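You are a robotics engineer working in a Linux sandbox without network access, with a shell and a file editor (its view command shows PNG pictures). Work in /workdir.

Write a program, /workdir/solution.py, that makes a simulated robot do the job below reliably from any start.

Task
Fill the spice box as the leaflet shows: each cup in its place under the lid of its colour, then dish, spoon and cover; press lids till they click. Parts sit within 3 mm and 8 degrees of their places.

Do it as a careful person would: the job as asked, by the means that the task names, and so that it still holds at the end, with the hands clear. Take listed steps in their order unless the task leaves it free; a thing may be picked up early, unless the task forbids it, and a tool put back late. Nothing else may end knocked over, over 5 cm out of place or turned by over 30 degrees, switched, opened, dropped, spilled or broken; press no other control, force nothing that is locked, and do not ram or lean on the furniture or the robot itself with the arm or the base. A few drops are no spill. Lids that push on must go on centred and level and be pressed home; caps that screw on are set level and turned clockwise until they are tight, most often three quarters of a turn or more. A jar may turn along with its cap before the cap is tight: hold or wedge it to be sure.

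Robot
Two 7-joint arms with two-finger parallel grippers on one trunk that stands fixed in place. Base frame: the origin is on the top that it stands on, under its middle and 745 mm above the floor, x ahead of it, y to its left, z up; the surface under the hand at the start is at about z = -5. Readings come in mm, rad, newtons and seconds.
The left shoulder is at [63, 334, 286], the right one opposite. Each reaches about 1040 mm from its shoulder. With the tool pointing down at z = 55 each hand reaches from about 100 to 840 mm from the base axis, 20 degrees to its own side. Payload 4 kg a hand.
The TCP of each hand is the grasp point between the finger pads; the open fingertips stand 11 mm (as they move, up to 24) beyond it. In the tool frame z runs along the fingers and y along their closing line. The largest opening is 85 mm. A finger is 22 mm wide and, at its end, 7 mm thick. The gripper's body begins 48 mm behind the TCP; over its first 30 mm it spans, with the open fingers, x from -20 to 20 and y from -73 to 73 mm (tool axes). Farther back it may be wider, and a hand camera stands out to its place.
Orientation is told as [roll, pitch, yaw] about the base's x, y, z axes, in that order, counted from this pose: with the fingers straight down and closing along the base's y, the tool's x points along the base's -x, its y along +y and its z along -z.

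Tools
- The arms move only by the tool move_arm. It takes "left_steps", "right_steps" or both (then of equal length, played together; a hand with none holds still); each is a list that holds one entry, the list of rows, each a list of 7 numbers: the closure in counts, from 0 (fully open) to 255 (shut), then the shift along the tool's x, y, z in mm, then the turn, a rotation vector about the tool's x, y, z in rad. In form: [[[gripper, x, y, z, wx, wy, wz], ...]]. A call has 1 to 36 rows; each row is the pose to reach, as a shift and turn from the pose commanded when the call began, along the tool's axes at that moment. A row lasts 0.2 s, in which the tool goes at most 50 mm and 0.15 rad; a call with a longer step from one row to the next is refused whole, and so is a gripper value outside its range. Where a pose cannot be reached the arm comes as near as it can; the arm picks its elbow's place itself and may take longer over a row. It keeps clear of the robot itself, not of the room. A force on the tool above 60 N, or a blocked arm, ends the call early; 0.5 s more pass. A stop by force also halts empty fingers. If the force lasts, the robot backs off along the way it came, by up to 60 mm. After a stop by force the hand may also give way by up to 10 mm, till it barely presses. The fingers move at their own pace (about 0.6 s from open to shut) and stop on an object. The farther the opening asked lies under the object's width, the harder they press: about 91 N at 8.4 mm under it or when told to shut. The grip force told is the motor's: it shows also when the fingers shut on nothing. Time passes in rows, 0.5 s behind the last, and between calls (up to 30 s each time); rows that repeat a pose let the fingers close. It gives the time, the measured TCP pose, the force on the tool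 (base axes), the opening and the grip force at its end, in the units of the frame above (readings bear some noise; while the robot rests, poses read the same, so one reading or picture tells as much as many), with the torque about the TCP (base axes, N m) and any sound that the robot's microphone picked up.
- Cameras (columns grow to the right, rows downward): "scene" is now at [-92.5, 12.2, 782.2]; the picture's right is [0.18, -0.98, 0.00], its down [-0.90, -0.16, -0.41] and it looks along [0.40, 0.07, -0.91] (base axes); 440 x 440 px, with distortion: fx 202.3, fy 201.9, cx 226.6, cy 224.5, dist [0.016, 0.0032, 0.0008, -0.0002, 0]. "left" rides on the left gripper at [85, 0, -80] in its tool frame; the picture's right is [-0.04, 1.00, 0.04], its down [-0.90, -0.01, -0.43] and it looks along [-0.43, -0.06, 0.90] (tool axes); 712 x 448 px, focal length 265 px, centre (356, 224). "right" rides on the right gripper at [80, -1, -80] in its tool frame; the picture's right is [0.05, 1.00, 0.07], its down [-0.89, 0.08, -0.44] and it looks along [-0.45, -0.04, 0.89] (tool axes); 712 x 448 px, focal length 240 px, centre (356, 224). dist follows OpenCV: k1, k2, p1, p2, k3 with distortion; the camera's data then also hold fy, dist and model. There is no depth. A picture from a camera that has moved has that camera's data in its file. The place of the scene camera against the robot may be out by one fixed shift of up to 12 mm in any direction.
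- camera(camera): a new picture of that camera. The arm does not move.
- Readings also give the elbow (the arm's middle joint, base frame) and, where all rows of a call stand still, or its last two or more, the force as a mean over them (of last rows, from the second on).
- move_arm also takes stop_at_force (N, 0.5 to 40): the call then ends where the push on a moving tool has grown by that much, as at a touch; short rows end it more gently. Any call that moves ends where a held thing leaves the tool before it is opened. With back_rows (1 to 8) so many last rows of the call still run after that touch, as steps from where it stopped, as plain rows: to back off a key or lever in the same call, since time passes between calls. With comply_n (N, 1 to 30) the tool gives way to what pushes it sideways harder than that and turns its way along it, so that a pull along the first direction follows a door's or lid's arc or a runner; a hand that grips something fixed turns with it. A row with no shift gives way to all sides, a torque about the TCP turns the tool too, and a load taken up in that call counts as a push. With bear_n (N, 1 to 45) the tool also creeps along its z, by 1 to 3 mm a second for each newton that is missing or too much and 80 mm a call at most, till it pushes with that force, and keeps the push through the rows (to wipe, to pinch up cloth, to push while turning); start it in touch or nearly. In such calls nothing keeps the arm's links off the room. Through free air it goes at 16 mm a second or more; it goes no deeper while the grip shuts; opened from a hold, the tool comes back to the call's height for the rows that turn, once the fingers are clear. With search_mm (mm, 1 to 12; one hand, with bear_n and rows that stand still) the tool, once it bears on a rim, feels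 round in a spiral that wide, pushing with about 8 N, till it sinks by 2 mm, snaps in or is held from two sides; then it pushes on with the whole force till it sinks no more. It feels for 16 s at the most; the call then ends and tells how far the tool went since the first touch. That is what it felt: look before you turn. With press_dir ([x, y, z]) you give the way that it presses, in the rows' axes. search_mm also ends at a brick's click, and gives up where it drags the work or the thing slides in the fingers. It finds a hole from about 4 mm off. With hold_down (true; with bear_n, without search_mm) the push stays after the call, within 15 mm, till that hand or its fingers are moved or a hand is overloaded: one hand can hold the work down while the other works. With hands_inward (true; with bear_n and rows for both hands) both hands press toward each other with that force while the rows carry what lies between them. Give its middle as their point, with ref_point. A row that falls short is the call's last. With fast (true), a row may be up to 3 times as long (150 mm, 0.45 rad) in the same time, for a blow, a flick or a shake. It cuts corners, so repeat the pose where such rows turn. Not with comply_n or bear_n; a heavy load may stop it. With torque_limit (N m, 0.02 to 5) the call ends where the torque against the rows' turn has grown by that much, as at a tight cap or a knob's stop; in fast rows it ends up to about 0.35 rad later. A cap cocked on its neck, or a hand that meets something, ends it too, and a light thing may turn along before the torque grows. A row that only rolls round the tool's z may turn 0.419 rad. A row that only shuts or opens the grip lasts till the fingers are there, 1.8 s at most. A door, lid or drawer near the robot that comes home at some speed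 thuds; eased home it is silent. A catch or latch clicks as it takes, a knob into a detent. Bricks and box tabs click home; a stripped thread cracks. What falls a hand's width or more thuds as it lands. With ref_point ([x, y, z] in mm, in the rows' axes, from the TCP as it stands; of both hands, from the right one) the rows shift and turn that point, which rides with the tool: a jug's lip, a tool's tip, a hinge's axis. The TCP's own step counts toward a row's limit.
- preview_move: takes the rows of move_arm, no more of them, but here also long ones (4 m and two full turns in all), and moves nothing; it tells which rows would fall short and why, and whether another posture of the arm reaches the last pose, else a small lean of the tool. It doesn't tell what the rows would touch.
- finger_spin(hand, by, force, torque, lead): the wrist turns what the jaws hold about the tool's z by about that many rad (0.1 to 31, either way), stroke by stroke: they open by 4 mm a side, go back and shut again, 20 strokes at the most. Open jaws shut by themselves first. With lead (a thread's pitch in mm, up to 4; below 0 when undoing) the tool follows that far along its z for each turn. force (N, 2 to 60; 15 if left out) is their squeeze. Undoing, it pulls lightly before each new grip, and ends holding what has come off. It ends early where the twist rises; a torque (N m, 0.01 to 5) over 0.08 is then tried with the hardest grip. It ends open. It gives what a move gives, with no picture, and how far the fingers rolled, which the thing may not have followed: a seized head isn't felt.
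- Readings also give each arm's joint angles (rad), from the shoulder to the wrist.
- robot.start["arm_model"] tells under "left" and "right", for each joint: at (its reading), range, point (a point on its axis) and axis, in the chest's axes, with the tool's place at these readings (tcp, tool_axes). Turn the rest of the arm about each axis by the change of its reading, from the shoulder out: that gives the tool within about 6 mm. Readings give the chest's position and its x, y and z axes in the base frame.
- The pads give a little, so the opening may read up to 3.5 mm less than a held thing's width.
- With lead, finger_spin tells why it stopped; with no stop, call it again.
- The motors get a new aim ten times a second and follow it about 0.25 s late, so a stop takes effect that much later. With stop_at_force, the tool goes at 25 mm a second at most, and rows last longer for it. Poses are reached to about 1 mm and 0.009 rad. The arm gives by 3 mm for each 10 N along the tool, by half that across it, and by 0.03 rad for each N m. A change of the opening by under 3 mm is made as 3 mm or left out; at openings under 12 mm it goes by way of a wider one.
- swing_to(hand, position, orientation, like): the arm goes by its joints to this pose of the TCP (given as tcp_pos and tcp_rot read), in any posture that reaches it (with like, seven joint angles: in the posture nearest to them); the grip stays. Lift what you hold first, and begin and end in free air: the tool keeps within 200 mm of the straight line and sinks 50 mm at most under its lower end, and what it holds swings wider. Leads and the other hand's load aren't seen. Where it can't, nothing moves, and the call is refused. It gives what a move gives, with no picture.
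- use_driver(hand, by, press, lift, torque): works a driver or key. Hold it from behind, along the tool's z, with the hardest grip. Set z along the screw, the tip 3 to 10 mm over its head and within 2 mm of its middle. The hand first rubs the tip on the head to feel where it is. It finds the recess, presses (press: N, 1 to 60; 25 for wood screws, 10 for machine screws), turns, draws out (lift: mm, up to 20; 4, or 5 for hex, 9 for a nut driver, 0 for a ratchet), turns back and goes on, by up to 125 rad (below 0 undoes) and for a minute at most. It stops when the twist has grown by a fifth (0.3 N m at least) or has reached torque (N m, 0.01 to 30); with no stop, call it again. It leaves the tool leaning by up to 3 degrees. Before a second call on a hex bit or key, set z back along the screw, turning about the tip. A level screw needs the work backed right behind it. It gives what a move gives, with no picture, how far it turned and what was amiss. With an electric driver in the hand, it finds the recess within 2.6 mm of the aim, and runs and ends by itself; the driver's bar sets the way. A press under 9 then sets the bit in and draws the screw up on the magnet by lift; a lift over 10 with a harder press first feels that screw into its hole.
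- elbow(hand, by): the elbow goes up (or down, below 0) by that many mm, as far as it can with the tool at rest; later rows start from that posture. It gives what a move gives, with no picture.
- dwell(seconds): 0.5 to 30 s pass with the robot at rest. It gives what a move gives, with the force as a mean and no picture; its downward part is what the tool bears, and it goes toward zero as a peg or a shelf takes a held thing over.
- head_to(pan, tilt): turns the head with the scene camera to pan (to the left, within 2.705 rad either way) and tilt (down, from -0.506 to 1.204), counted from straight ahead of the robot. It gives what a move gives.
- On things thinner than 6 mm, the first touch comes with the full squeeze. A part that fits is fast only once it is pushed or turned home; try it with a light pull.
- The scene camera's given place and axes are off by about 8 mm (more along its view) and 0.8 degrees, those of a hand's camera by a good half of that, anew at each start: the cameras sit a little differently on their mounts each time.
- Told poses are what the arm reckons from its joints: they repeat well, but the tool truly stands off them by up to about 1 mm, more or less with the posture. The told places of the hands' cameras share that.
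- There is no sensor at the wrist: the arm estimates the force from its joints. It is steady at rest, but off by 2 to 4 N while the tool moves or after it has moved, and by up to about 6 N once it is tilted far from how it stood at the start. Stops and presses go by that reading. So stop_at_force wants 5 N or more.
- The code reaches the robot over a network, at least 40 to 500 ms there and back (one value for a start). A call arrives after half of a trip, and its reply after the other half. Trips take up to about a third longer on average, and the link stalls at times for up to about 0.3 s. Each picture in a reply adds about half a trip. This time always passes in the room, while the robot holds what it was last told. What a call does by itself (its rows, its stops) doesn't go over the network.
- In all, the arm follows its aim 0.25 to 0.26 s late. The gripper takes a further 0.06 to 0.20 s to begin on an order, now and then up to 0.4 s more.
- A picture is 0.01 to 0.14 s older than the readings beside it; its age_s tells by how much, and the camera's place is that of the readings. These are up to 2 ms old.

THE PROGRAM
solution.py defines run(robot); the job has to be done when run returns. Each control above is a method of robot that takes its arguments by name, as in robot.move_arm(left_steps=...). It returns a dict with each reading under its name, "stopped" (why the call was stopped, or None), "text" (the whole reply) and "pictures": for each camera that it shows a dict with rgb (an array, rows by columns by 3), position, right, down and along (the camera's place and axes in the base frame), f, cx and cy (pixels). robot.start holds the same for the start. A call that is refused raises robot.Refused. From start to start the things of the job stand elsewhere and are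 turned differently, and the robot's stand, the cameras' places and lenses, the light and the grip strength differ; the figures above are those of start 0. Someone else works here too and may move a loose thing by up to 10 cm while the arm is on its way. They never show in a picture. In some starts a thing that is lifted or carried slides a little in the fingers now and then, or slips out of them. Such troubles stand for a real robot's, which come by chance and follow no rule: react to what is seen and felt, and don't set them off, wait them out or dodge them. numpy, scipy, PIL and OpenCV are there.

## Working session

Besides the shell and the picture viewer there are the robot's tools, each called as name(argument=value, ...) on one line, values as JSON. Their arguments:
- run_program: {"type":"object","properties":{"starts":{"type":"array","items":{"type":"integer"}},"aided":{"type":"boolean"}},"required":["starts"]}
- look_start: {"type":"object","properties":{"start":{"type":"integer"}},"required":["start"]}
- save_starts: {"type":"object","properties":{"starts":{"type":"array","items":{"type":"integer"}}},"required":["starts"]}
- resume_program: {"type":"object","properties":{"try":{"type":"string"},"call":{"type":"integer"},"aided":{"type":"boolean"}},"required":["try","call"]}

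Start 0 reads:
time_s: 0.0
left_tcp_pos: [472.3, 393.4, 271.0]
left_tcp_rot: [0.0, -0.002, 0.0]
left_ft_force: [0.0, 0.0, 0.0]
left_torque: [0.0, 0.0, 0.0]
left_width: 85.1
left_finger_force: 0.0
left_joint angles: [0.597, 0.428, 1.093, 1.655, -0.391, 1.3, -2.576]
left_elbow: [213.0, 236.1, 665.9]
right_tcp_pos: [447.5, -105.3, 316.2]
right_tcp_rot: [0.0, 0.0, 0.0]
right_ft_force: [0.0, 0.0, 0.0]
right_torque: [0.0, 0.0, 0.0]
right_width: 85.1
right_finger_force: 0.1
right_joint angles: [0.15, 0.391, -0.559, 1.405, 0.206, 1.405, 2.433]
right_elbow: [215.9, -313.1, 675.9]
chest position: [0.2, 0.2, 285.8]
chest axes: [[1.0, 0.0, 0.0], [0.0, 1.0, 0.0], [0.0, 0.0, 1.0]]
head pan, tilt: [0.178, 1.152]
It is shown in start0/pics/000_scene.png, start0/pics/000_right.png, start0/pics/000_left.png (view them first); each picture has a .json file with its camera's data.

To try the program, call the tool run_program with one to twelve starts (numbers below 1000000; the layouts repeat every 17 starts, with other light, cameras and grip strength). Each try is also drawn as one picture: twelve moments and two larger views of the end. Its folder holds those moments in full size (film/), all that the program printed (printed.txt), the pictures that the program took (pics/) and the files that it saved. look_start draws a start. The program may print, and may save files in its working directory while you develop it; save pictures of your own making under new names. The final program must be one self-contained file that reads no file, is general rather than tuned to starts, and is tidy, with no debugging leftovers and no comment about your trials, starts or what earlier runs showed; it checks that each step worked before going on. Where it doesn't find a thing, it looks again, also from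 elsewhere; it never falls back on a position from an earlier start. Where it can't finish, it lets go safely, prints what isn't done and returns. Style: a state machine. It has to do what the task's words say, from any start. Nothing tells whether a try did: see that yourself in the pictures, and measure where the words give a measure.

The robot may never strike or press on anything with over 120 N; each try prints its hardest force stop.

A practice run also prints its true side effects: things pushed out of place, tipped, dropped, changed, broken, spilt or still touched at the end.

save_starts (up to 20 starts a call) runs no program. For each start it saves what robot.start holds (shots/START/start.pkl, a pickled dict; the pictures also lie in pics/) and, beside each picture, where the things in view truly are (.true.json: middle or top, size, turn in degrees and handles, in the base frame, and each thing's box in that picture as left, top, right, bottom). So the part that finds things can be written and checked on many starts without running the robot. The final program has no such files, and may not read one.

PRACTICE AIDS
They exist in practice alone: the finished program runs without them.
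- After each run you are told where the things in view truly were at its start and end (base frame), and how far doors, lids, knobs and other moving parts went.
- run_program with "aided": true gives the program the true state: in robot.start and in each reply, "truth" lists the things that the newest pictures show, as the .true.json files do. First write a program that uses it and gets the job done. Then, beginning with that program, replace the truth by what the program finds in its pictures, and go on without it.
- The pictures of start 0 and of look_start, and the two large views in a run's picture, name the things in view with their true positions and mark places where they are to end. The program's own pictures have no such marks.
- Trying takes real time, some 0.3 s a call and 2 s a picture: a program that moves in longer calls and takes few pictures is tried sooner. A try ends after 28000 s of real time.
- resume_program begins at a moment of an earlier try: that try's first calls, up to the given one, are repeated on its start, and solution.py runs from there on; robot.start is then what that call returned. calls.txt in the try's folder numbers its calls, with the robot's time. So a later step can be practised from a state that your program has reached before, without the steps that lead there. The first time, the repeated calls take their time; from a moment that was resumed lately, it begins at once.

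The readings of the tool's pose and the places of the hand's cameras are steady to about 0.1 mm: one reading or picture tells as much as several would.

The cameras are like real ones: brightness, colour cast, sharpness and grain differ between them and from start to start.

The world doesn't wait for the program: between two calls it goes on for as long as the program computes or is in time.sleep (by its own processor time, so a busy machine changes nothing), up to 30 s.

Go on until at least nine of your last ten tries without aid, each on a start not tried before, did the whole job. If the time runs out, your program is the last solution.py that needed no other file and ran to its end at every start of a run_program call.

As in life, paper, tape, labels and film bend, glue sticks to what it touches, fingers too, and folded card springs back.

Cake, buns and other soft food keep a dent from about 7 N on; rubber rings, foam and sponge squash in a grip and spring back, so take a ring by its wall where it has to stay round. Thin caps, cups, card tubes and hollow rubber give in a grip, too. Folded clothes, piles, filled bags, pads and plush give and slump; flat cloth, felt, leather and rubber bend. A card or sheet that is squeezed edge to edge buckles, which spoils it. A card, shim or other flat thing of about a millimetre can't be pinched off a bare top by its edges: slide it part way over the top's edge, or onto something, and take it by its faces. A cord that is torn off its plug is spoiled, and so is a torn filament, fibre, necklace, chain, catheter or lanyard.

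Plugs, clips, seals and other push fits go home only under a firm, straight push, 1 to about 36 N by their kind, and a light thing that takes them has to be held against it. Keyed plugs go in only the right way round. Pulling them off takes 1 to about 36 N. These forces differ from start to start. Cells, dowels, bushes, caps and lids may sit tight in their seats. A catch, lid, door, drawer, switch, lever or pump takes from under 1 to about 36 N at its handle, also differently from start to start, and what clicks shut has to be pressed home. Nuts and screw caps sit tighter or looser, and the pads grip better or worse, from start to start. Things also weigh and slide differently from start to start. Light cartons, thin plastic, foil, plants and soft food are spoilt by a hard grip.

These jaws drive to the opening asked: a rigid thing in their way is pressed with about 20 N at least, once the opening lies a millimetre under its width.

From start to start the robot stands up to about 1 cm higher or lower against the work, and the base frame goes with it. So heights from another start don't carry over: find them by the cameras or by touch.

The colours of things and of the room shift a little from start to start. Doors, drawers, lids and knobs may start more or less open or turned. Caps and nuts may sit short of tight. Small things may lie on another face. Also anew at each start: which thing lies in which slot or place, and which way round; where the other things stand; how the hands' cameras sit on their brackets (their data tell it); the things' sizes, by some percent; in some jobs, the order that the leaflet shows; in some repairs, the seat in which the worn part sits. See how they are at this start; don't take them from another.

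```bash
cd /workdir; ls -laR . | head -50; cat start0/pics/*.json; nproc; free -g; python3 -c "import cv2, scipy, numpy; print(cv2.__version__, scipy.__version__, numpy.__version__)"
```

```text
.:
total 16
drwxr-xr-x  4 agent agent 4096 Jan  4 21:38 .
drwxr-xr-x 22 root  root  4096 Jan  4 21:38 ..
drwxr-xr-x  2 agent agent 4096 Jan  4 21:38 pics
drwxr-xr-x  3 agent agent 4096 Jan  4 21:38 start0

./pics:
total 8
drwxr-xr-x 2 agent agent 4096 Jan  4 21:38 .
drwxr-xr-x 4 agent agent 4096 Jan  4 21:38 ..

./start0:
total 12
drwxr-xr-x 3 agent agent 4096 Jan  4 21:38 .
drwxr-xr-x 4 agent agent 4096 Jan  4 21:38 ..
drwxr-xr-x 2 agent agent 4096 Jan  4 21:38 pics

./start0/pics:
total 1104
drwxr-xr-x 2 agent agent   4096 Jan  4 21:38 .
drwxr-xr-x 3 agent agent   4096 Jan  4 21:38 ..
-rw-r--r-- 1 agent agent    196 Jan  1  1970 000_left.json
-rw-r--r-- 1 agent agent 403912 Jan  1  1970 000_left.png
-rw-r--r-- 1 agent agent    196 Jan  1  1970 000_right.json
-rw-r--r-- 1 agent agent 436218 Jan  1  1970 000_right.png
-rw-r--r-- 1 agent agent    269 Jan  1  1970 000_scene.json
-rw-r--r-- 1 agent agent 265685 Jan  1  1970 000_scene.png
{"position": [387.8, 394.2, 351.3], "right": [0.0377, 0.9983, -0.0459], "down": [0.9013, -0.0142, 0.433], "along": [0.4316, -0.0577, -0.9002], "f": 264.6, "cx": 356.0, "cy": 224.0, "age_s": 0.103}{"position": [369.1, -106.0, 394.5], "right": [-0.0513, 0.9962, -0.0715], "down": [0.893, 0.0778, 0.4432], "along": [0.447, -0.0412, -0.8936], "f": 240.4, "cx": 356.0, "cy": 224.0, "age_s": 0.102}{"position": [-92.5, 12.2, 782.2], "right": [0.1773, -0.9842, 0.0], "down": [-0.8993, -0.162, -0.4062], "along": [0.3998, 0.072, -0.9138], "f": 202.3, "cx": 226.6, "cy": 224.5, "fy": 201.9, "dist": [0.016, 0.0032, 0.0008, -0.0002, 0], "model": "radial", "age_s": 0.118}2
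               total        used        free      shared  buff/cache   available
Mem:               3           0           3           0           0           3
Swap:              0           0           0
4.12.0 1.16.1 2.3.5
```

View /workdir/start0/pics/000_scene.png

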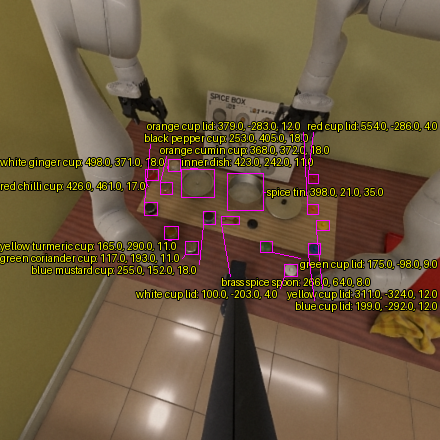

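View /workdir/start0/pics/000_right.png

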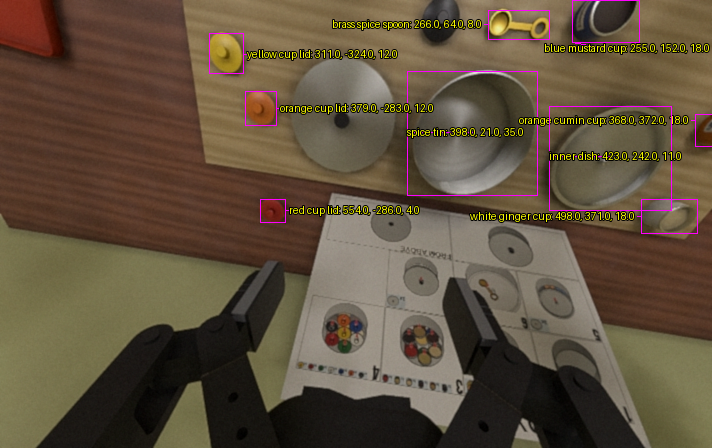

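View /workdir/start0/pics/000_left.png

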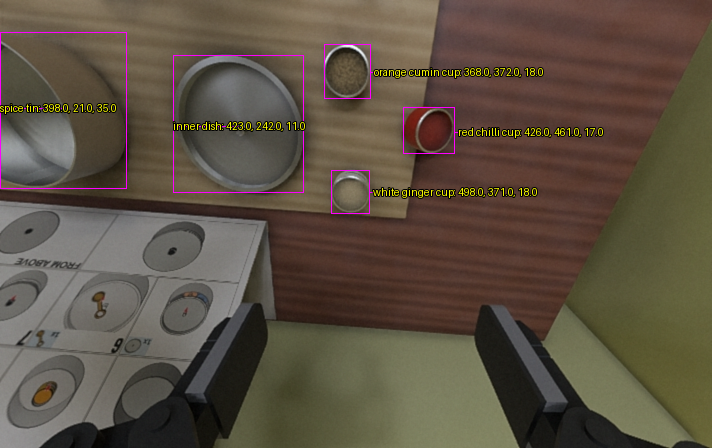

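save_starts(starts=[0,1,2,3,4,5,6,7,8,9,10,11,12,13,14,15,16])

```text
shots/0: start.pkl, pics/000_scene.true.json, pics/000_right.true.json, pics/000_left.true.json
shots/1: start.pkl, pics/000_scene.true.json, pics/000_right.true.json, pics/000_left.true.json
shots/2: start.pkl, pics/000_scene.true.json, pics/000_right.true.json, pics/000_left.true.json
shots/3: start.pkl, pics/000_scene.true.json, pics/000_right.true.json, pics/000_left.true.json
shots/4: start.pkl, pics/000_scene.true.json, pics/000_right.true.json, pics/000_left.true.json
shots/5: start.pkl, pics/000_scene.true.json, pics/000_right.true.json, pics/000_left.true.json
shots/6: start.pkl, pics/000_scene.true.json, pics/000_right.true.json, pics/000_left.true.json
shots/7: start.pkl, pics/000_scene.true.json, pics/000_right.true.json, pics/000_left.true.json
shots/8: start.pkl, pics/000_scene.true.json, pics/000_right.true.json, pics/000_left.true.json
shots/9: start.pkl, pics/000_scene.true.json, pics/000_right.true.json, pics/000_left.true.json
shots/10: start.pkl, pics/000_scene.true.json, pics/000_right.true.json, pics/000_left.true.json
shots/11: start.pkl, pics/000_scene.true.json, pics/000_right.true.json, pics/000_left.true.json
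shots/12: start.pkl, pics/000_scene.true.json, pics/000_right.true.json, pics/000_left.true.json
shots/13: start.pkl, pics/000_scene.true.json, pics/000_right.true.json, pics/000_left.true.json
shots/14: start.pkl, pics/000_scene.true.json, pics/000_right.true.json, pics/000_left.true.json
shots/15: start.pkl, pics/000_scene.true.json, pics/000_right.true.json, pics/000_left.true.json
shots/16: start.pkl, pics/000_scene.true.json, pics/000_right.true.json, pics/000_left.true.json
```

look_start(start=1)

```text
time_s: 0.0
left_tcp_pos: [346.0, 303.0, 355.1]
left_tcp_rot: [0.0, 0.0, 0.0]
left_ft_force: [0.0, 0.0, 0.0]
left_torque: [0.0, 0.0, 0.0]
left_width: 85.1
left_finger_force: 0.2
left_joint angles: [1.744, -0.431, 1.148, 1.785, 0.391, 1.545, 2.498]
left_elbow: [97.8, 497.1, 670.0]
right_tcp_pos: [449.9, -96.5, 297.3]
right_tcp_rot: [0.0, 0.0, 0.0]
right_ft_force: [0.0, 0.0, 0.0]
right_torque: [0.0, 0.0, 0.0]
right_width: 85.1
right_finger_force: 0.0
right_joint angles: [0.19, 0.412, -0.525, 1.429, 0.206, 1.354, 2.417]
right_elbow: [224.1, -305.0, 673.0]
chest position: [-0.1, -0.1, 285.8]
chest axes: [[1.0, 0.0, 0.0], [0.0, 1.0, 0.0], [0.0, 0.0, 1.0]]
head pan, tilt: [0.335, 1.131]
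pictures: runs/002_start1/pics/000_scene.png, runs/002_start1/pics/000_right.png, runs/002_start1/pics/000_left.png
```

```bash
cd /workdir; ls -R shots/0 runs; cat shots/0/pics/000_scene.true.json; echo; python3 -c "
import pickle
d=pickle.load(open('shots/0/start.pkl','rb'))
for k,v in d.items():
    if k=='pictures':
        for c,p in v.items(): print(c,{kk:(vv if kk!='rgb' else vv.shape) for kk,vv in p.items()})
    else: print(repr(k),repr(v))
"
```

```text
runs:
002_start1

runs/002_start1:
pics

runs/002_start1/pics:
000_left.json
000_left.png
000_right.json
000_right.png
000_scene.json
000_scene.png

shots/0:
pics
start.pkl

shots/0/pics:
000_left.json
000_left.png
000_left.true.json
000_right.json
000_right.png
000_right.true.json
000_scene.json
000_scene.png
000_scene.true.json
{"time_s": 0.0, "things": [{"name": "spice tin", "centre": [398.0, 21.0, 35.0], "size": [151.0, 151.0, 65.0], "yaw": -91.0, "tilt": 0, "foot_top_z": [3.0, 68.0], "box": [227, 173, 263, 210]}, {"name": "yellow turmeric cup", "centre": [165.0, 290.0, 11.0], "size": [47.0, 47.0, 32.0], "yaw": -86.0, "tilt": 0, "foot_top_z": [-5.0, 27.0], "box": [164, 226, 178, 239]}, {"name": "red chilli cup", "centre": [426.0, 461.0, 17.0], "size": [47.0, 47.0, 32.0], "yaw": 118.0, "tilt": 21, "foot_top_z": [-9.0, 44.0], "box": [145, 169, 158, 180]}, {"name": "green coriander cup", "centre": [117.0, 193.0, 11.0], "size": [47.0, 47.0, 32.0], "yaw": -115.0, "tilt": 0, "foot_top_z": [-5.0, 27.0], "box": [185, 241, 198, 254]}, {"name": "white ginger cup", "centre": [498.0, 371.0, 18.0], "size": [47.0, 47.0, 32.0], "yaw": -107.0, "tilt": 0, "foot_top_z": [3.0, 34.0], "box": [168, 159, 180, 171]}, {"name": "blue mustard cup", "centre": [255.0, 152.0, 18.0], "size": [47.0, 47.0, 32.0], "yaw": -2.0, "tilt": 0,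 "foot_top_z": [3.0, 34.0], "box": [203, 211, 215, 224]}, {"name": "orange cumin cup", "centre": [368.0, 372.0, 18.0], "size": [47.0, 47.0, 32.0], "yaw": -27.0, "tilt": 0, "foot_top_z": [3.0, 34.0], "box": [160, 182, 172, 194]}, {"name": "black pepper cup", "centre": [253.0, 405.0, 18.0], "size": [47.0, 47.0, 32.0], "yaw": 49.0, "tilt": 0, "foot_top_z": [3.0, 34.0], "box": [144, 202, 157, 215]}, {"name": "inner dish", "centre": [423.0, 242.0, 11.0], "size": [151.0, 151.0, 16.0], "yaw": -28.0, "tilt": 0, "foot_top_z": [3.0, 18.0], "box": [181, 169, 214, 197]}, {"name": "brass spice spoon", "centre": [266.0, 64.0, 8.0], "size": [76.0, 25.0, 10.0], "yaw": -93.0, "tilt": 0, "foot_top_z": [3.0, 12.0], "box": [221, 216, 239, 224]}, {"name": "yellow cup lid", "centre": [311.0, -324.0, 12.0], "size": [47.0, 45.0, 19.0], "yaw": 177.0, "tilt": 0, "foot_top_z": [3.0, 21.0], "box": [316, 220, 329, 230]}, {"name": "red cup lid", "centre": [554.0, -286.0, 4.0], "size": [47.0, 45.0, 19.0], "yaw": 50.0, "tilt": 0, "foot_top_z": [-5.0, 14.0], "box": [308, 174, 318, 183]}, {"name": "green cup lid", "centre": [175.0, -98.0, 9.0], "size": [47.0, 45.0, 19.0], "yaw": 85.0, "tilt": 15, "foot_top_z": [-6.0, 23.0], "box": [260, 241, 272, 252]}, {"name": "white cup lid", "centre": [100.0, -203.0, 4.0], "size": [47.0, 45.0, 19.0], "yaw": 148.0, "tilt": 0, "foot_top_z": [-5.0, 14.0], "box": [284, 264, 297, 276]}, {"name": "blue cup lid", "centre": [199.0, -292.0, 12.0], "size": [47.0, 45.0, 19.0], "yaw": -107.0, "tilt": 0, "foot_top_z": [3.0, 21.0], "box": [308, 243, 320, 254]}, {"name": "orange cup lid", "centre": [379.0, -283.0, 12.0], "size": [47.0, 45.0, 19.0], "yaw": -77.0, "tilt": 0, "foot_top_z": [3.0, 21.0], "box": [307, 204, 318, 214]}]}
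'stopped' None
'text' 'time_s: 0.0\nleft_tcp_pos: [472.3, 393.4, 271.0]\nleft_tcp_rot: [0.0, -0.002, 0.0]\nleft_ft_force: [0.0, 0.0, 0.0]\nleft_torque: [0.0, 0.0, 0.0]\nleft_width: 85.1\nleft_finger_force: 0.0\nleft_joint angles: [0.597, 0.428, 1.093, 1.655, -0.391, 1.3, -2.576]\nleft_elbow: [213.0, 236.1, 665.9]\nright_tcp_pos: [447.5, -105.3, 316.2]\nright_tcp_rot: [0.0, 0.0, 0.0]\nright_ft_force: [0.0, 0.0, 0.0]\nright_torque: [0.0, 0.0, 0.0]\nright_width: 85.1\nright_finger_force: 0.1\nright_joint angles: [0.15, 0.391, -0.559, 1.405, 0.206, 1.405, 2.433]\nright_elbow: [215.9, -313.1, 675.9]\nchest position: [0.2, 0.2, 285.8]\nchest axes: [[1.0, 0.0, 0.0], [0.0, 1.0, 0.0], [0.0, 0.0, 1.0]]\nhead pan, tilt: [0.178, 1.152]'
'time_s' 0.0
'left_tcp_pos' [472.3, 393.4, 271.0]
'left_tcp_rot' [0.0, -0.002, 0.0]
'left_ft_force' [0.0, 0.0, 0.0]
'left_torque' [0.0, 0.0, 0.0]
'left_width' 85.1
'left_finger_force' 0.0
'left_joint angles' [0.597, 0.428, 1.093, 1.655, -0.391, 1.3, -2.576]
'left_elbow' [213.0, 236.1, 665.9]
'right_tcp_pos' [447.5, -105.3, 316.2]
'right_tcp_rot' [0.0, 0.0, 0.0]
'right_ft_force' [0.0, 0.0, 0.0]
'right_torque' [0.0, 0.0, 0.0]
'right_width' 85.1
'right_finger_force' 0.1
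'right_joint angles' [0.15, 0.391, -0.559, 1.405, 0.206, 1.405, 2.433]
'right_elbow' [215.9, -313.1, 675.9]
'chest position' [0.2, 0.2, 285.8]
'chest axes' [[1.0, 0.0, 0.0], [0.0, 1.0, 0.0], [0.0, 0.0, 1.0]]
'head pan, tilt' [0.178, 1.152]
scene {'position': array([-92.5,  12.2, 782.2]), 'right': array([ 0.1773, -0.9842,  0.    ]), 'down': array([-0.8993, -0.162 , -0.4062]), 'along': array([ 0.3998,  0.072 , -0.9138]), 'f': 202.3, 'cx': 226.6, 'cy': 224.5, 'fy': 201.9, 'dist': array([ 0.016 ,  0.0032,  0.0008, -0.0002,  0.    ]), 'model': 'radial', 'age_s': 0.118, 'rgb': (440, 440, 3)}
right {'position': array([ 369.1, -106. ,  394.5]), 'right': array([-0.0513,  0.9962, -0.0715]), 'down': array([0.893 , 0.0778, 0.4432]), 'along': array([ 0.447 , -0.0412, -0.8936]), 'f': 240.4, 'cx': 356.0, 'cy': 224.0, 'age_s': 0.102, 'rgb': (448, 712, 3)}
left {'position': array([387.8, 394.2, 351.3]), 'right': array([ 0.0377,  0.9983, -0.0459]), 'down': array([ 0.9013, -0.0142,  0.433 ]), 'along': array([ 0.4316, -0.0577, -0.9002]), 'f': 264.6, 'cx': 356.0, 'cy': 224.0, 'age_s': 0.103, 'rgb': (448, 712, 3)}
'arm_model' {'left': {'at': [0.59708, 0.42708, 1.0931, 1.65422, -0.39183, 1.30062, -2.57628], 'range': [[-3.05433, 3.05433], [-2.19911, 2.19911], [-3.05433, 3.05433], [0.03491, 2.53073], [-3.05433, 3.05433], [-2.04204, 2.04204], [-3.05433, 3.05433]], 'point': [[60.0, 330.0, -128.3], [63.0, 334.4, 0.0], [138.7, 290.7, 191.5], [213.3, 236.4, 380.7], [385.6, 338.8, 323.0], [471.9, 393.4, 294.8], [472.2, 393.3, 127.4]], 'axis': [[0.0, 0.0, -1.0], [0.5623, 0.8269, 0.0], [0.3425, -0.2329, 0.9102], [-0.4099, 0.8347, 0.3678], [0.8139, 0.5167, -0.2657], [-0.5361, 0.8442, -0.0004], [0.0012, 0.0003, -1.0]], 'slides': [False, False, False, False, False, False, False], 'tcp': [472.4, 393.3, -14.7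], 'tool_axes': [[-1.0, -0.0005, -0.0012], [-0.0005, 1.0, 0.0003], [0.0012, 0.0003, -1.0]]}, 'right': {'at': [0.1501, 0.39043, -0.5592, 1.40447, 0.20595, 1.40429, 2.43229], 'range': [[-3.05433, 3.05433], [-2.19911, 2.19911], [-3.05433, 3.05433], [0.03491, 2.53073], [-3.05433, 3.05433], [-2.04204, 2.04204], [-3.05433, 3.05433]], 'point': [[60.0, -330.0, -128.3], [60.8, -335.3, 0.0], [140.9, -329.6, 194.6], [216.2, -312.8, 390.4], [368.3, -174.0, 357.3], [447.5, -105.9, 339.8], [447.4, -105.6, 172.4]], 'axis': [[0.0, 0.0, 1.0], [-0.1496, 0.9888, 0.0], [-0.3763, -0.0569, -0.9248], [-0.6118, 0.7648, 0.2019], [-0.7484, -0.6423, 0.165], [-0.6512, 0.7589, 0.0003], [-0.0003, -0.0006, 1.0]], 'slides': [False, False, False, False, False, False, False], 'tcp': [447.4, -105.5, 30.3], 'tool_axes': [[-1.0, 0.0001, -0.0003], [0.0001, 1.0, 0.0006], [0.0003, 0.0006, -1.0]]}}
```

View /workdir/runs/002_start1/pics/000_scene.png

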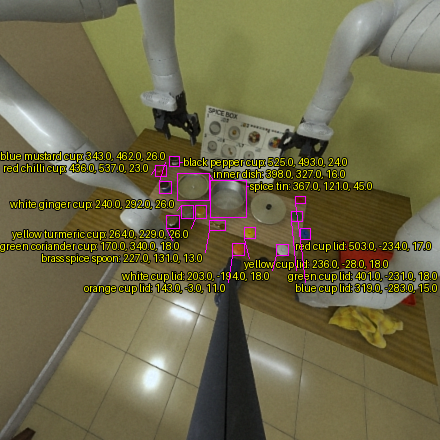

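View /workdir/runs/002_start1/pics/000_right.png

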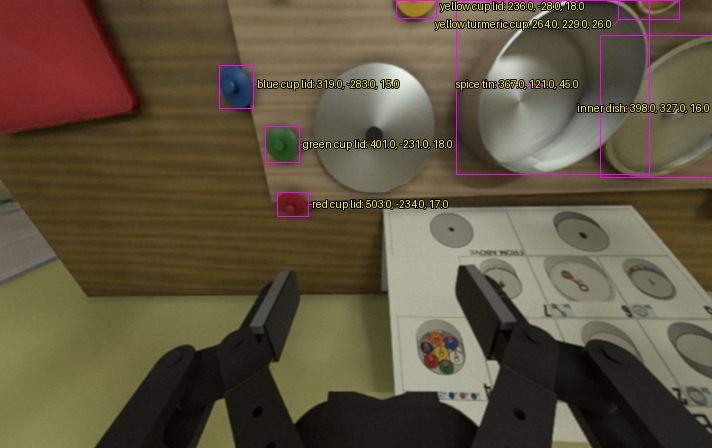

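```bash
cd /workdir; mkdir -p tmp; python3 -c "
import pickle,json,numpy as np,cv2
ims=[]
for s in range(17):
    d=pickle.load(open(f'shots/{s}/start.pkl','rb'))
    th={}
    for c in ['scene','left','right']:
        for t in json.load(open(f'shots/{s}/pics/000_{c}.true.json'))['things']: th[t['name']]=t
    print('==',s,d['left_tcp_pos'],d['right_tcp_pos'],d['head pan, tilt'],[ (c,p['rgb'].shape,p['f'],p.get('dist')) for c,p in d['pictures'].items()])
    for n,t in th.items(): print('   %-20s'%n,[int(x) for x in t['centre']],[int(x) for x in t['size']],int(t['yaw']),t['tilt'],[int(x) for x in t['foot_top_z']], {k:v for k,v in t.items() if k not in ('name','centre','size','yaw','tilt','foot_top_z','box')} or '') if (s<4 or t['tilt']>0 or 'cup' not in n) else None
    im=d['pictures']['scene']['rgb'][60:320,70:390]
    ims.append(cv2.resize(im,None,fx=2,fy=2,interpolation=cv2.INTER_CUBIC))
ims.append(ims[0]*0)
for k in range(3):
    cv2.imwrite(f'tmp/scenes{k}.png',np.vstack([np.hstack(ims[k*6+i*3:k*6+i*3+3]) for i in range(2)])[...,::-1])
"
```

```text
== 0 [472.3, 393.4, 271.0] [447.5, -105.3, 316.2] [0.178, 1.152] [('scene', (440, 440, 3), 202.3, array([ 0.016 ,  0.0032,  0.0008, -0.0002,  0.    ])), ('right', (448, 712, 3), 240.4, None), ('left', (448, 712, 3), 264.6, None)]
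   spice tin            [398, 21, 35] [151, 151, 65] -91 0 [3, 68] 
   yellow turmeric cup  [165, 290, 11] [47, 47, 32] -86 0 [-5, 27] 
   red chilli cup       [426, 461, 17] [47, 47, 32] 118 21 [-9, 44] 
   green coriander cup  [117, 193, 11] [47, 47, 32] -115 0 [-5, 27] 
   white ginger cup     [498, 371, 18] [47, 47, 32] -107 0 [3, 34] 
   blue mustard cup     [255, 152, 18] [47, 47, 32] -2 0 [3, 34] 
   orange cumin cup     [368, 372, 18] [47, 47, 32] -27 0 [3, 34] 
   black pepper cup     [253, 405, 18] [47, 47, 32] 49 0 [3, 34] 
   inner dish           [423, 242, 11] [151, 151, 16] -28 0 [3, 18] 
   brass spice spoon    [266, 64, 8] [76, 25, 10] -93 0 [3, 12] 
   yellow cup lid       [311, -324, 12] [47, 45, 19] 177 0 [3, 21] 
   red cup lid          [554, -286, 4] [47, 45, 19] 50 0 [-5, 14] 
   green cup lid        [175, -98, 9] [47, 45, 19] 85 15 [-6, 23] 
   white cup lid        [100, -203, 4] [47, 45, 19] 148 0 [-5, 14] 
   blue cup lid         [199, -292, 12] [47, 45, 19] -107 0 [3, 21] 
   orange cup lid       [379, -283, 12] [47, 45, 19] -77 0 [3, 21] 
== 1 [346.0, 303.0, 355.1] [449.9, -96.5, 297.3] [0.335, 1.131] [('scene', (440, 440, 3), 168.2, array([0.0037, 0.0084, 0.0017, 0.0002, 0.    ])), ('right', (448, 712, 3), 225.3, None), ('left', (448, 712, 3), 232.0, None)]
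   spice tin            [367, 121, 45] [173, 173, 75] 98 0 [7, 82] 
   yellow turmeric cup  [264, 229, 26] [53, 53, 36] 17 0 [7, 44] 
   red chilli cup       [436, 537, 23] [53, 53, 36] 80 13 [-1, 47] 
   green coriander cup  [170, 340, 18] [53, 53, 36] -148 0 [0, 36] 
   white ginger cup     [240, 292, 26] [53, 53, 36] 173 0 [7, 44] 
   blue mustard cup     [343, 462, 26] [53, 53, 36] 60 0 [7, 44] 
   orange cumin cup     [123, 443, 18] [53, 53, 36] -56 0 [0, 36] 
   black pepper cup     [525, 493, 24] [53, 53, 36] -54 16 [-4, 52] 
   inner dish           [398, 327, 16] [173, 173, 18] 101 0 [7, 26] 
   brass spice spoon    [227, 131, 13] [86, 29, 11] -96 0 [7, 19] 
   yellow cup lid       [236, -28, 18] [53, 52, 21] 14 0 [7, 29] 
   red cup lid          [503, -234, 17] [53, 52, 21] -124 21 [-6, 40] 
   green cup lid        [401, -231, 18] [53, 52, 21] -114 0 [7, 29] 
   white cup lid        [203, -194, 18] [53, 52, 21] -175 0 [7, 29] 
   blue cup lid         [319, -283, 15] [53, 52, 21] 82 13 [-2, 32] 
   orange cup lid       [143, -3, 11] [53, 52, 21] -54 0 [0, 21] 
== 2 [445.5, 113.2, 307.7] [465.4, -281.1, 340.8] [-0.009, 1.119] [('scene', (440, 440, 3), 231.1, array([ 0.0401, -0.0312,  0.    ,  0.0008,  0.    ])), ('right', (448, 712, 3), 223.3, None), ('left', (448, 712, 3), 264.4, None)]
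   spice tin            [351, -11, 37] [162, 162, 70] -89 0 [2, 72] 
   yellow turmeric cup  [11, 182, 11] [50, 50, 34] -143 0 [-6, 28] 
   red chilli cup       [351, 394, 19] [50, 50, 34] -18 0 [2, 36] 
   green coriander cup  [254, 256, 19] [50, 50, 34] -119 0 [2, 36] 
   white ginger cup     [217, 71, 19] [50, 50, 34] 43 0 [2, 36] 
   blue mustard cup     [305, 316, 19] [50, 50, 34] -179 0 [2, 36] 
   orange cumin cup     [475, 337, 19] [50, 50, 34] 13 0 [2, 36] 
   black pepper cup     [255, 137, 19] [50, 50, 34] -144 0 [2, 36] 
   inner dish           [394, 172, 11] [162, 162, 17] 79 0 [2, 19] 
   brass spice spoon    [221, -4, 7] [81, 27, 10] 80 0 [2, 13] 
   yellow cup lid       [200, -247, 12] [50, 49, 20] -177 0 [2, 22] 
   red cup lid          [553, -325, 4] [50, 49, 20] -138 0 [-6, 14] 
   green cup lid        [224, -370, 12] [50, 49, 20] 86 0 [2, 22] 
   white cup lid        [333, -354, 12] [50, 49, 20] 128 0 [2, 22] 
   blue cup lid         [242, -103, 12] [50, 49, 20] 42 0 [2, 22] 
   orange cup lid       [114, -139, 4] [50, 49, 20] 152 0 [-6, 14] 
== 3 [459.4, -19.8, 366.7] [483.1, -587.3, 282.6] [-0.45, 1.026] [('scene', (440, 440, 3), 242.7, array([-0.0317,  0.0227,  0.0011, -0.0008,  0.    ])), ('right', (448, 712, 3), 230.8, None), ('left', (448, 712, 3), 254.9, None)]
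   spice tin            [406, -255, 42] [173, 173, 75] -66 0 [5, 80] 
   yellow turmeric cup  [180, 12, 23] [54, 54, 36] -49 0 [5, 41] 
   red chilli cup       [383, 145, 23] [54, 54, 36] -144 0 [5, 41] 
   green coriander cup  [139, -190, 16] [54, 54, 36] 101 0 [-3, 34] 
   white ginger cup     [287, 29, 23] [54, 54, 36] 37 0 [5, 41] 
   blue mustard cup     [190, 109, 23] [54, 54, 36] 70 0 [5, 41] 
   orange cumin cup     [242, -198, 23] [54, 54, 36] 116 0 [5, 41] 
   black pepper cup     [470, 77, 23] [54, 54, 36] -69 0 [5, 41] 
   inner dish           [388, -60, 14] [173, 173, 18] -48 0 [5, 23] 
   brass spice spoon    [258, -304, 10] [87, 29, 11] 89 0 [5, 16] 
   yellow cup lid       [270, -401, 16] [54, 52, 21] -29 0 [5, 26] 
   red cup lid          [519, -695, 15] [54, 52, 21] 57 20 [-8, 38] 
   blue cup lid         [382, -623, 16] [54, 52, 21] 67 0 [5, 26] 
   orange cup lid       [448, -636, 16] [54, 52, 21] 11 0 [5, 26] 
   black cup lid        [147, -665, 8] [54, 52, 21] 5 0 [-3, 19] 
   spice tin cover      [408, -479, 21] [182, 182, 31] -88 0 [5, 36] 
== 4 [449.7, 95.9, 309.6] [532.4, -356.3, 296.3] [-0.154, 1.108] [('scene', (440, 440, 3), 197.9, array([-0.0345, -0.0022,  0.0003,  0.    ,  0.    ])), ('right', (448, 712, 3), 263.0, None), ('left', (448, 712, 3), 237.8, None)]
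   spice tin            [370, -83, 31] [154, 154, 67] -86 0 [-2, 65] 
   red chilli cup       [365, 334, 11] [48, 48, 32] -106 13 [-12, 34] 
   white ginger cup     [274, 328, 11] [48, 48, 32] -164 13 [-11, 33] 
   orange cumin cup     [141, 189, 9] [48, 48, 32] -77 8 [-11, 29] 
   black pepper cup     [449, 333, 12] [48, 48, 32] -44 17 [-13, 38] 
   inner dish           [363, 87, 6] [154, 154, 16] 50 0 [-2, 14] 
   brass spice spoon    [238, -63, 3] [77, 26, 10] -62 0 [-2, 8] 
   yellow cup lid       [328, -504, 4] [48, 46, 19] -172 14 [-11, 19] 
== 5 [437.7, 141.5, 324.6] [436.6, -143.9, 326.6] [-0.105, 1.15] [('scene', (440, 440, 3), 214.9, array([0.0409, 0.0096, 0.0002, 0.0005, 0.    ])), ('right', (448, 712, 3), 238.4, None), ('left', (448, 712, 3), 258.8, None)]
   spice tin            [389, -46, 38] [175, 175, 76] -90 0 [0, 76] 
   inner dish           [354, 143, 9] [175, 175, 18] -42 0 [0, 18] 
   brass spice spoon    [125, -223, -2] [87, 29, 11] -18 0 [-8, 4] 
== 6 [459.3, 14.7, 364.4] [534.2, -449.7, 296.8] [-0.257, 1.143] [('scene', (440, 440, 3), 176.7, array([-0.008 ,  0.0031,  0.0006, -0.0006,  0.    ])), ('right', (448, 712, 3), 210.7, None), ('left', (448, 712, 3), 219.5, None)]
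   spice tin            [366, -162, 38] [155, 155, 67] -89 0 [5, 72] 
   white ginger cup     [520, 203, 18] [48, 48, 33] -156 12 [-5, 40] 
   inner dish           [391, 44, 13] [155, 155, 16] 152 0 [5, 21] 
   brass spice spoon    [242, -102, 10] [78, 26, 10] 140 0 [5, 15] 
   red cup lid          [420, -572, 12] [48, 47, 19] -20 18 [-6, 31] 
== 7 [459.7, -7.4, 366.6] [476.5, -486.0, 295.1] [-0.126, 1.138] [('scene', (440, 440, 3), 205.6, array([ 0.0342, -0.023 ,  0.0017, -0.    ,  0.    ])), ('right', (448, 712, 3), 265.1, None), ('left', (448, 712, 3), 229.3, None)]
   spice tin            [376, -73, 41] [174, 174, 75] 80 0 [3, 79] 
   inner dish           [366, 121, 12] [174, 174, 18] 50 0 [3, 22] 
   brass spice spoon    [239, -79, 9] [87, 29, 11] 89 0 [3, 15] 
   yellow cup lid       [339, -498, 12] [54, 52, 21] -104 16 [-7, 31] 
== 8 [423.1, 178.3, 325.1] [430.4, -161.0, 290.6] [0.141, 1.056] [('scene', (440, 440, 3), 216.2, array([ 0.008 , -0.0105, -0.0014,  0.0013,  0.    ])), ('right', (448, 712, 3), 260.1, None), ('left', (448, 712, 3), 232.1, None)]
   spice tin            [411, 93, 38] [164, 164, 71] -96 0 [2, 73] 
   red chilli cup       [464, 533, 16] [51, 51, 34] -31 12 [-8, 41] 
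   inner dish           [382, 299, 11] [164, 164, 17] -89 0 [2, 20] 
   brass spice spoon    [255, 55, 8] [82, 27, 11] 32 0 [2, 13] 
   red cup lid          [555, -225, 10] [51, 49, 20] -173 15 [-7, 26] 
== 9 [422.2, 181.6, 327.9] [475.3, -264.3, 305.6] [-0.052, 1.201] [('scene', (440, 440, 3), 225.7, array([ 0.001 , -0.0016, -0.0006,  0.0003,  0.    ])), ('right', (448, 712, 3), 220.6, None), ('left', (448, 712, 3), 263.5, None)]
   spice tin            [380, -48, 32] [155, 155, 67] -107 0 [-1, 66] 
   red chilli cup       [484, 367, 12] [48, 48, 33] -35 13 [-11, 35] 
   green coriander cup  [190, 230, 12] [48, 48, 33] 6 13 [-10, 34] 
   white ginger cup     [368, 385, 11] [48, 48, 33] -31 11 [-11, 34] 
   inner dish           [406, 152, 7] [155, 155, 16] -171 0 [-1, 15] 
   brass spice spoon    [238, 6, 4] [78, 26, 10] 159 0 [-1, 9] 
== 10 [434.0, 152.4, 358.0] [433.9, -151.2, 333.0] [-0.035, 1.157] [('scene', (440, 440, 3), 212.1, array([ 0.0099, -0.0201,  0.0003,  0.0006,  0.    ])), ('right', (448, 712, 3), 238.3, None), ('left', (448, 712, 3), 222.0, None)]
   spice tin            [388, -10, 40] [171, 171, 74] -99 0 [3, 77] 
   inner dish           [397, 173, 12] [171, 171, 18] -2 0 [3, 21] 
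   brass spice spoon    [261, -41, 8] [85, 28, 11] -77 0 [3, 14] 
   blue cup lid         [424, -432, 12] [53, 51, 21] -135 20 [-11, 35] 
== 11 [426.1, 174.0, 303.0] [421.9, -183.1, 271.1] [0.202, 1.054] [('scene', (440, 440, 3), 163.2, array([ 0.0067,  0.0133,  0.0018, -0.0005,  0.    ])), ('right', (448, 712, 3), 255.2, None), ('left', (448, 712, 3), 226.7, None)]
   spice tin            [394, 73, 35] [152, 152, 66] -74 0 [3, 68] 
   black pepper cup     [504, 497, 15] [47, 47, 32] 122 11 [-7, 37] 
   inner dish           [394, 275, 11] [152, 152, 16] -157 0 [3, 18] 
   brass spice spoon    [251, 67, 7] [76, 25, 10] 83 0 [3, 12] 
   blue cup lid         [356, -356, 10] [47, 46, 19] -37 17 [-9, 28] 
== 12 [427.3, 169.8, 274.4] [491.9, -231.1, 313.8] [-0.065, 1.112] [('scene', (440, 440, 3), 233.8, array([ 0.0368, -0.0181,  0.0016, -0.0009,  0.    ])), ('right', (448, 712, 3), 221.9, None), ('left', (448, 712, 3), 227.8, None)]
   spice tin            [371, -69, 33] [157, 157, 68] -101 0 [-1, 67] 
   inner dish           [403, 155, 7] [157, 157, 16] -63 0 [-1, 15] 
   brass spice spoon    [248, -17, 4] [78, 26, 10] 95 0 [-1, 9] 
   blue cup lid         [314, -470, 7] [48, 47, 19] -127 19 [-13, 27] 
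== 13 [508.9, 190.8, 278.2] [426.6, -171.6, 332.3] [0.016, 0.951] [('scene', (440, 440, 3), 174.7, array([-0.0067, -0.0008, -0.0005,  0.0003,  0.    ])), ('right', (448, 712, 3), 243.9, None), ('left', (448, 712, 3), 260.2, None)]
   spice tin            [392, -47, 38] [170, 170, 74] -89 0 [1, 75] 
   red chilli cup       [320, 378, 15] [53, 53, 36] -124 11 [-9, 40] 
   green coriander cup  [186, 147, 16] [53, 53, 36] 139 12 [-10, 41] 
   orange cumin cup     [183, 261, 16] [53, 53, 36] 98 13 [-8, 40] 
   black pepper cup     [475, 373, 18] [53, 53, 36] -85 18 [-8, 43] 
   inner dish           [376, 152, 10] [170, 170, 18] -145 0 [1, 19] 
   brass spice spoon    [245, -46, 7] [85, 28, 11] -104 0 [1, 12] 
   white cup lid        [226, -378, 10] [53, 51, 21] 57 20 [-12, 33] 
== 14 [458.8, -34.2, 364.8] [404.2, -498.4, 319.5] [-0.583, 1.04] [('scene', (440, 440, 3), 213.0, array([-0.015 , -0.0101,  0.0005,  0.0011,  0.    ])), ('right', (448, 712, 3), 264.1, None), ('left', (448, 712, 3), 261.3, None)]
   spice tin            [366, -289, 40] [167, 167, 72] -91 0 [4, 76] 
   green coriander cup  [135, 53, 19] [52, 52, 35] -40 13 [-7, 44] 
   inner dish           [349, -95, 12] [167, 167, 18] 49 0 [4, 21] 
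   brass spice spoon    [206, -295, 9] [84, 28, 11] 155 0 [4, 14] 
== 15 [459.0, -22.6, 368.6] [442.1, -623.3, 317.7] [-0.312, 1.176] [('scene', (440, 440, 3), 221.9, array([-0.0173, -0.0121,  0.0007,  0.0003,  0.    ])), ('right', (448, 712, 3), 263.4, None), ('left', (448, 712, 3), 215.0, None)]
   spice tin            [397, -206, 44] [173, 173, 75] -80 0 [7, 81] 
   red chilli cup       [338, 230, 22] [53, 53, 36] 104 13 [-2, 47] 
   black pepper cup     [491, 202, 23] [53, 53, 36] -32 14 [-4, 50] 
   inner dish           [393, -4, 16] [173, 173, 18] -67 0 [7, 25] 
   brass spice spoon    [239, -209, 12] [86, 29, 11] 93 0 [7, 18] 
   black cup lid        [186, -410, 14] [53, 52, 21] -18 13 [-4, 32] 
== 16 [390.5, 505.1, 346.5] [451.8, 86.1, 288.4] [0.447, 1.021] [('scene', (440, 440, 3), 207.7, array([0.0418, 0.0005, 0.0018, 0.0008, 0.    ])), ('right', (448, 712, 3), 265.5, None), ('left', (448, 712, 3), 222.1, None)]
   spice tin            [462, 220, 37] [170, 170, 73] -44 0 [0, 74] 
   black pepper cup     [802, 421, 15] [52, 52, 36] 145 11 [-9, 38] 
   inner dish           [577, 383, 9] [170, 170, 18] 85 0 [0, 18] 
   brass spice spoon    [346, 339, 6] [85, 28, 11] 33 0 [0, 11] 
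```

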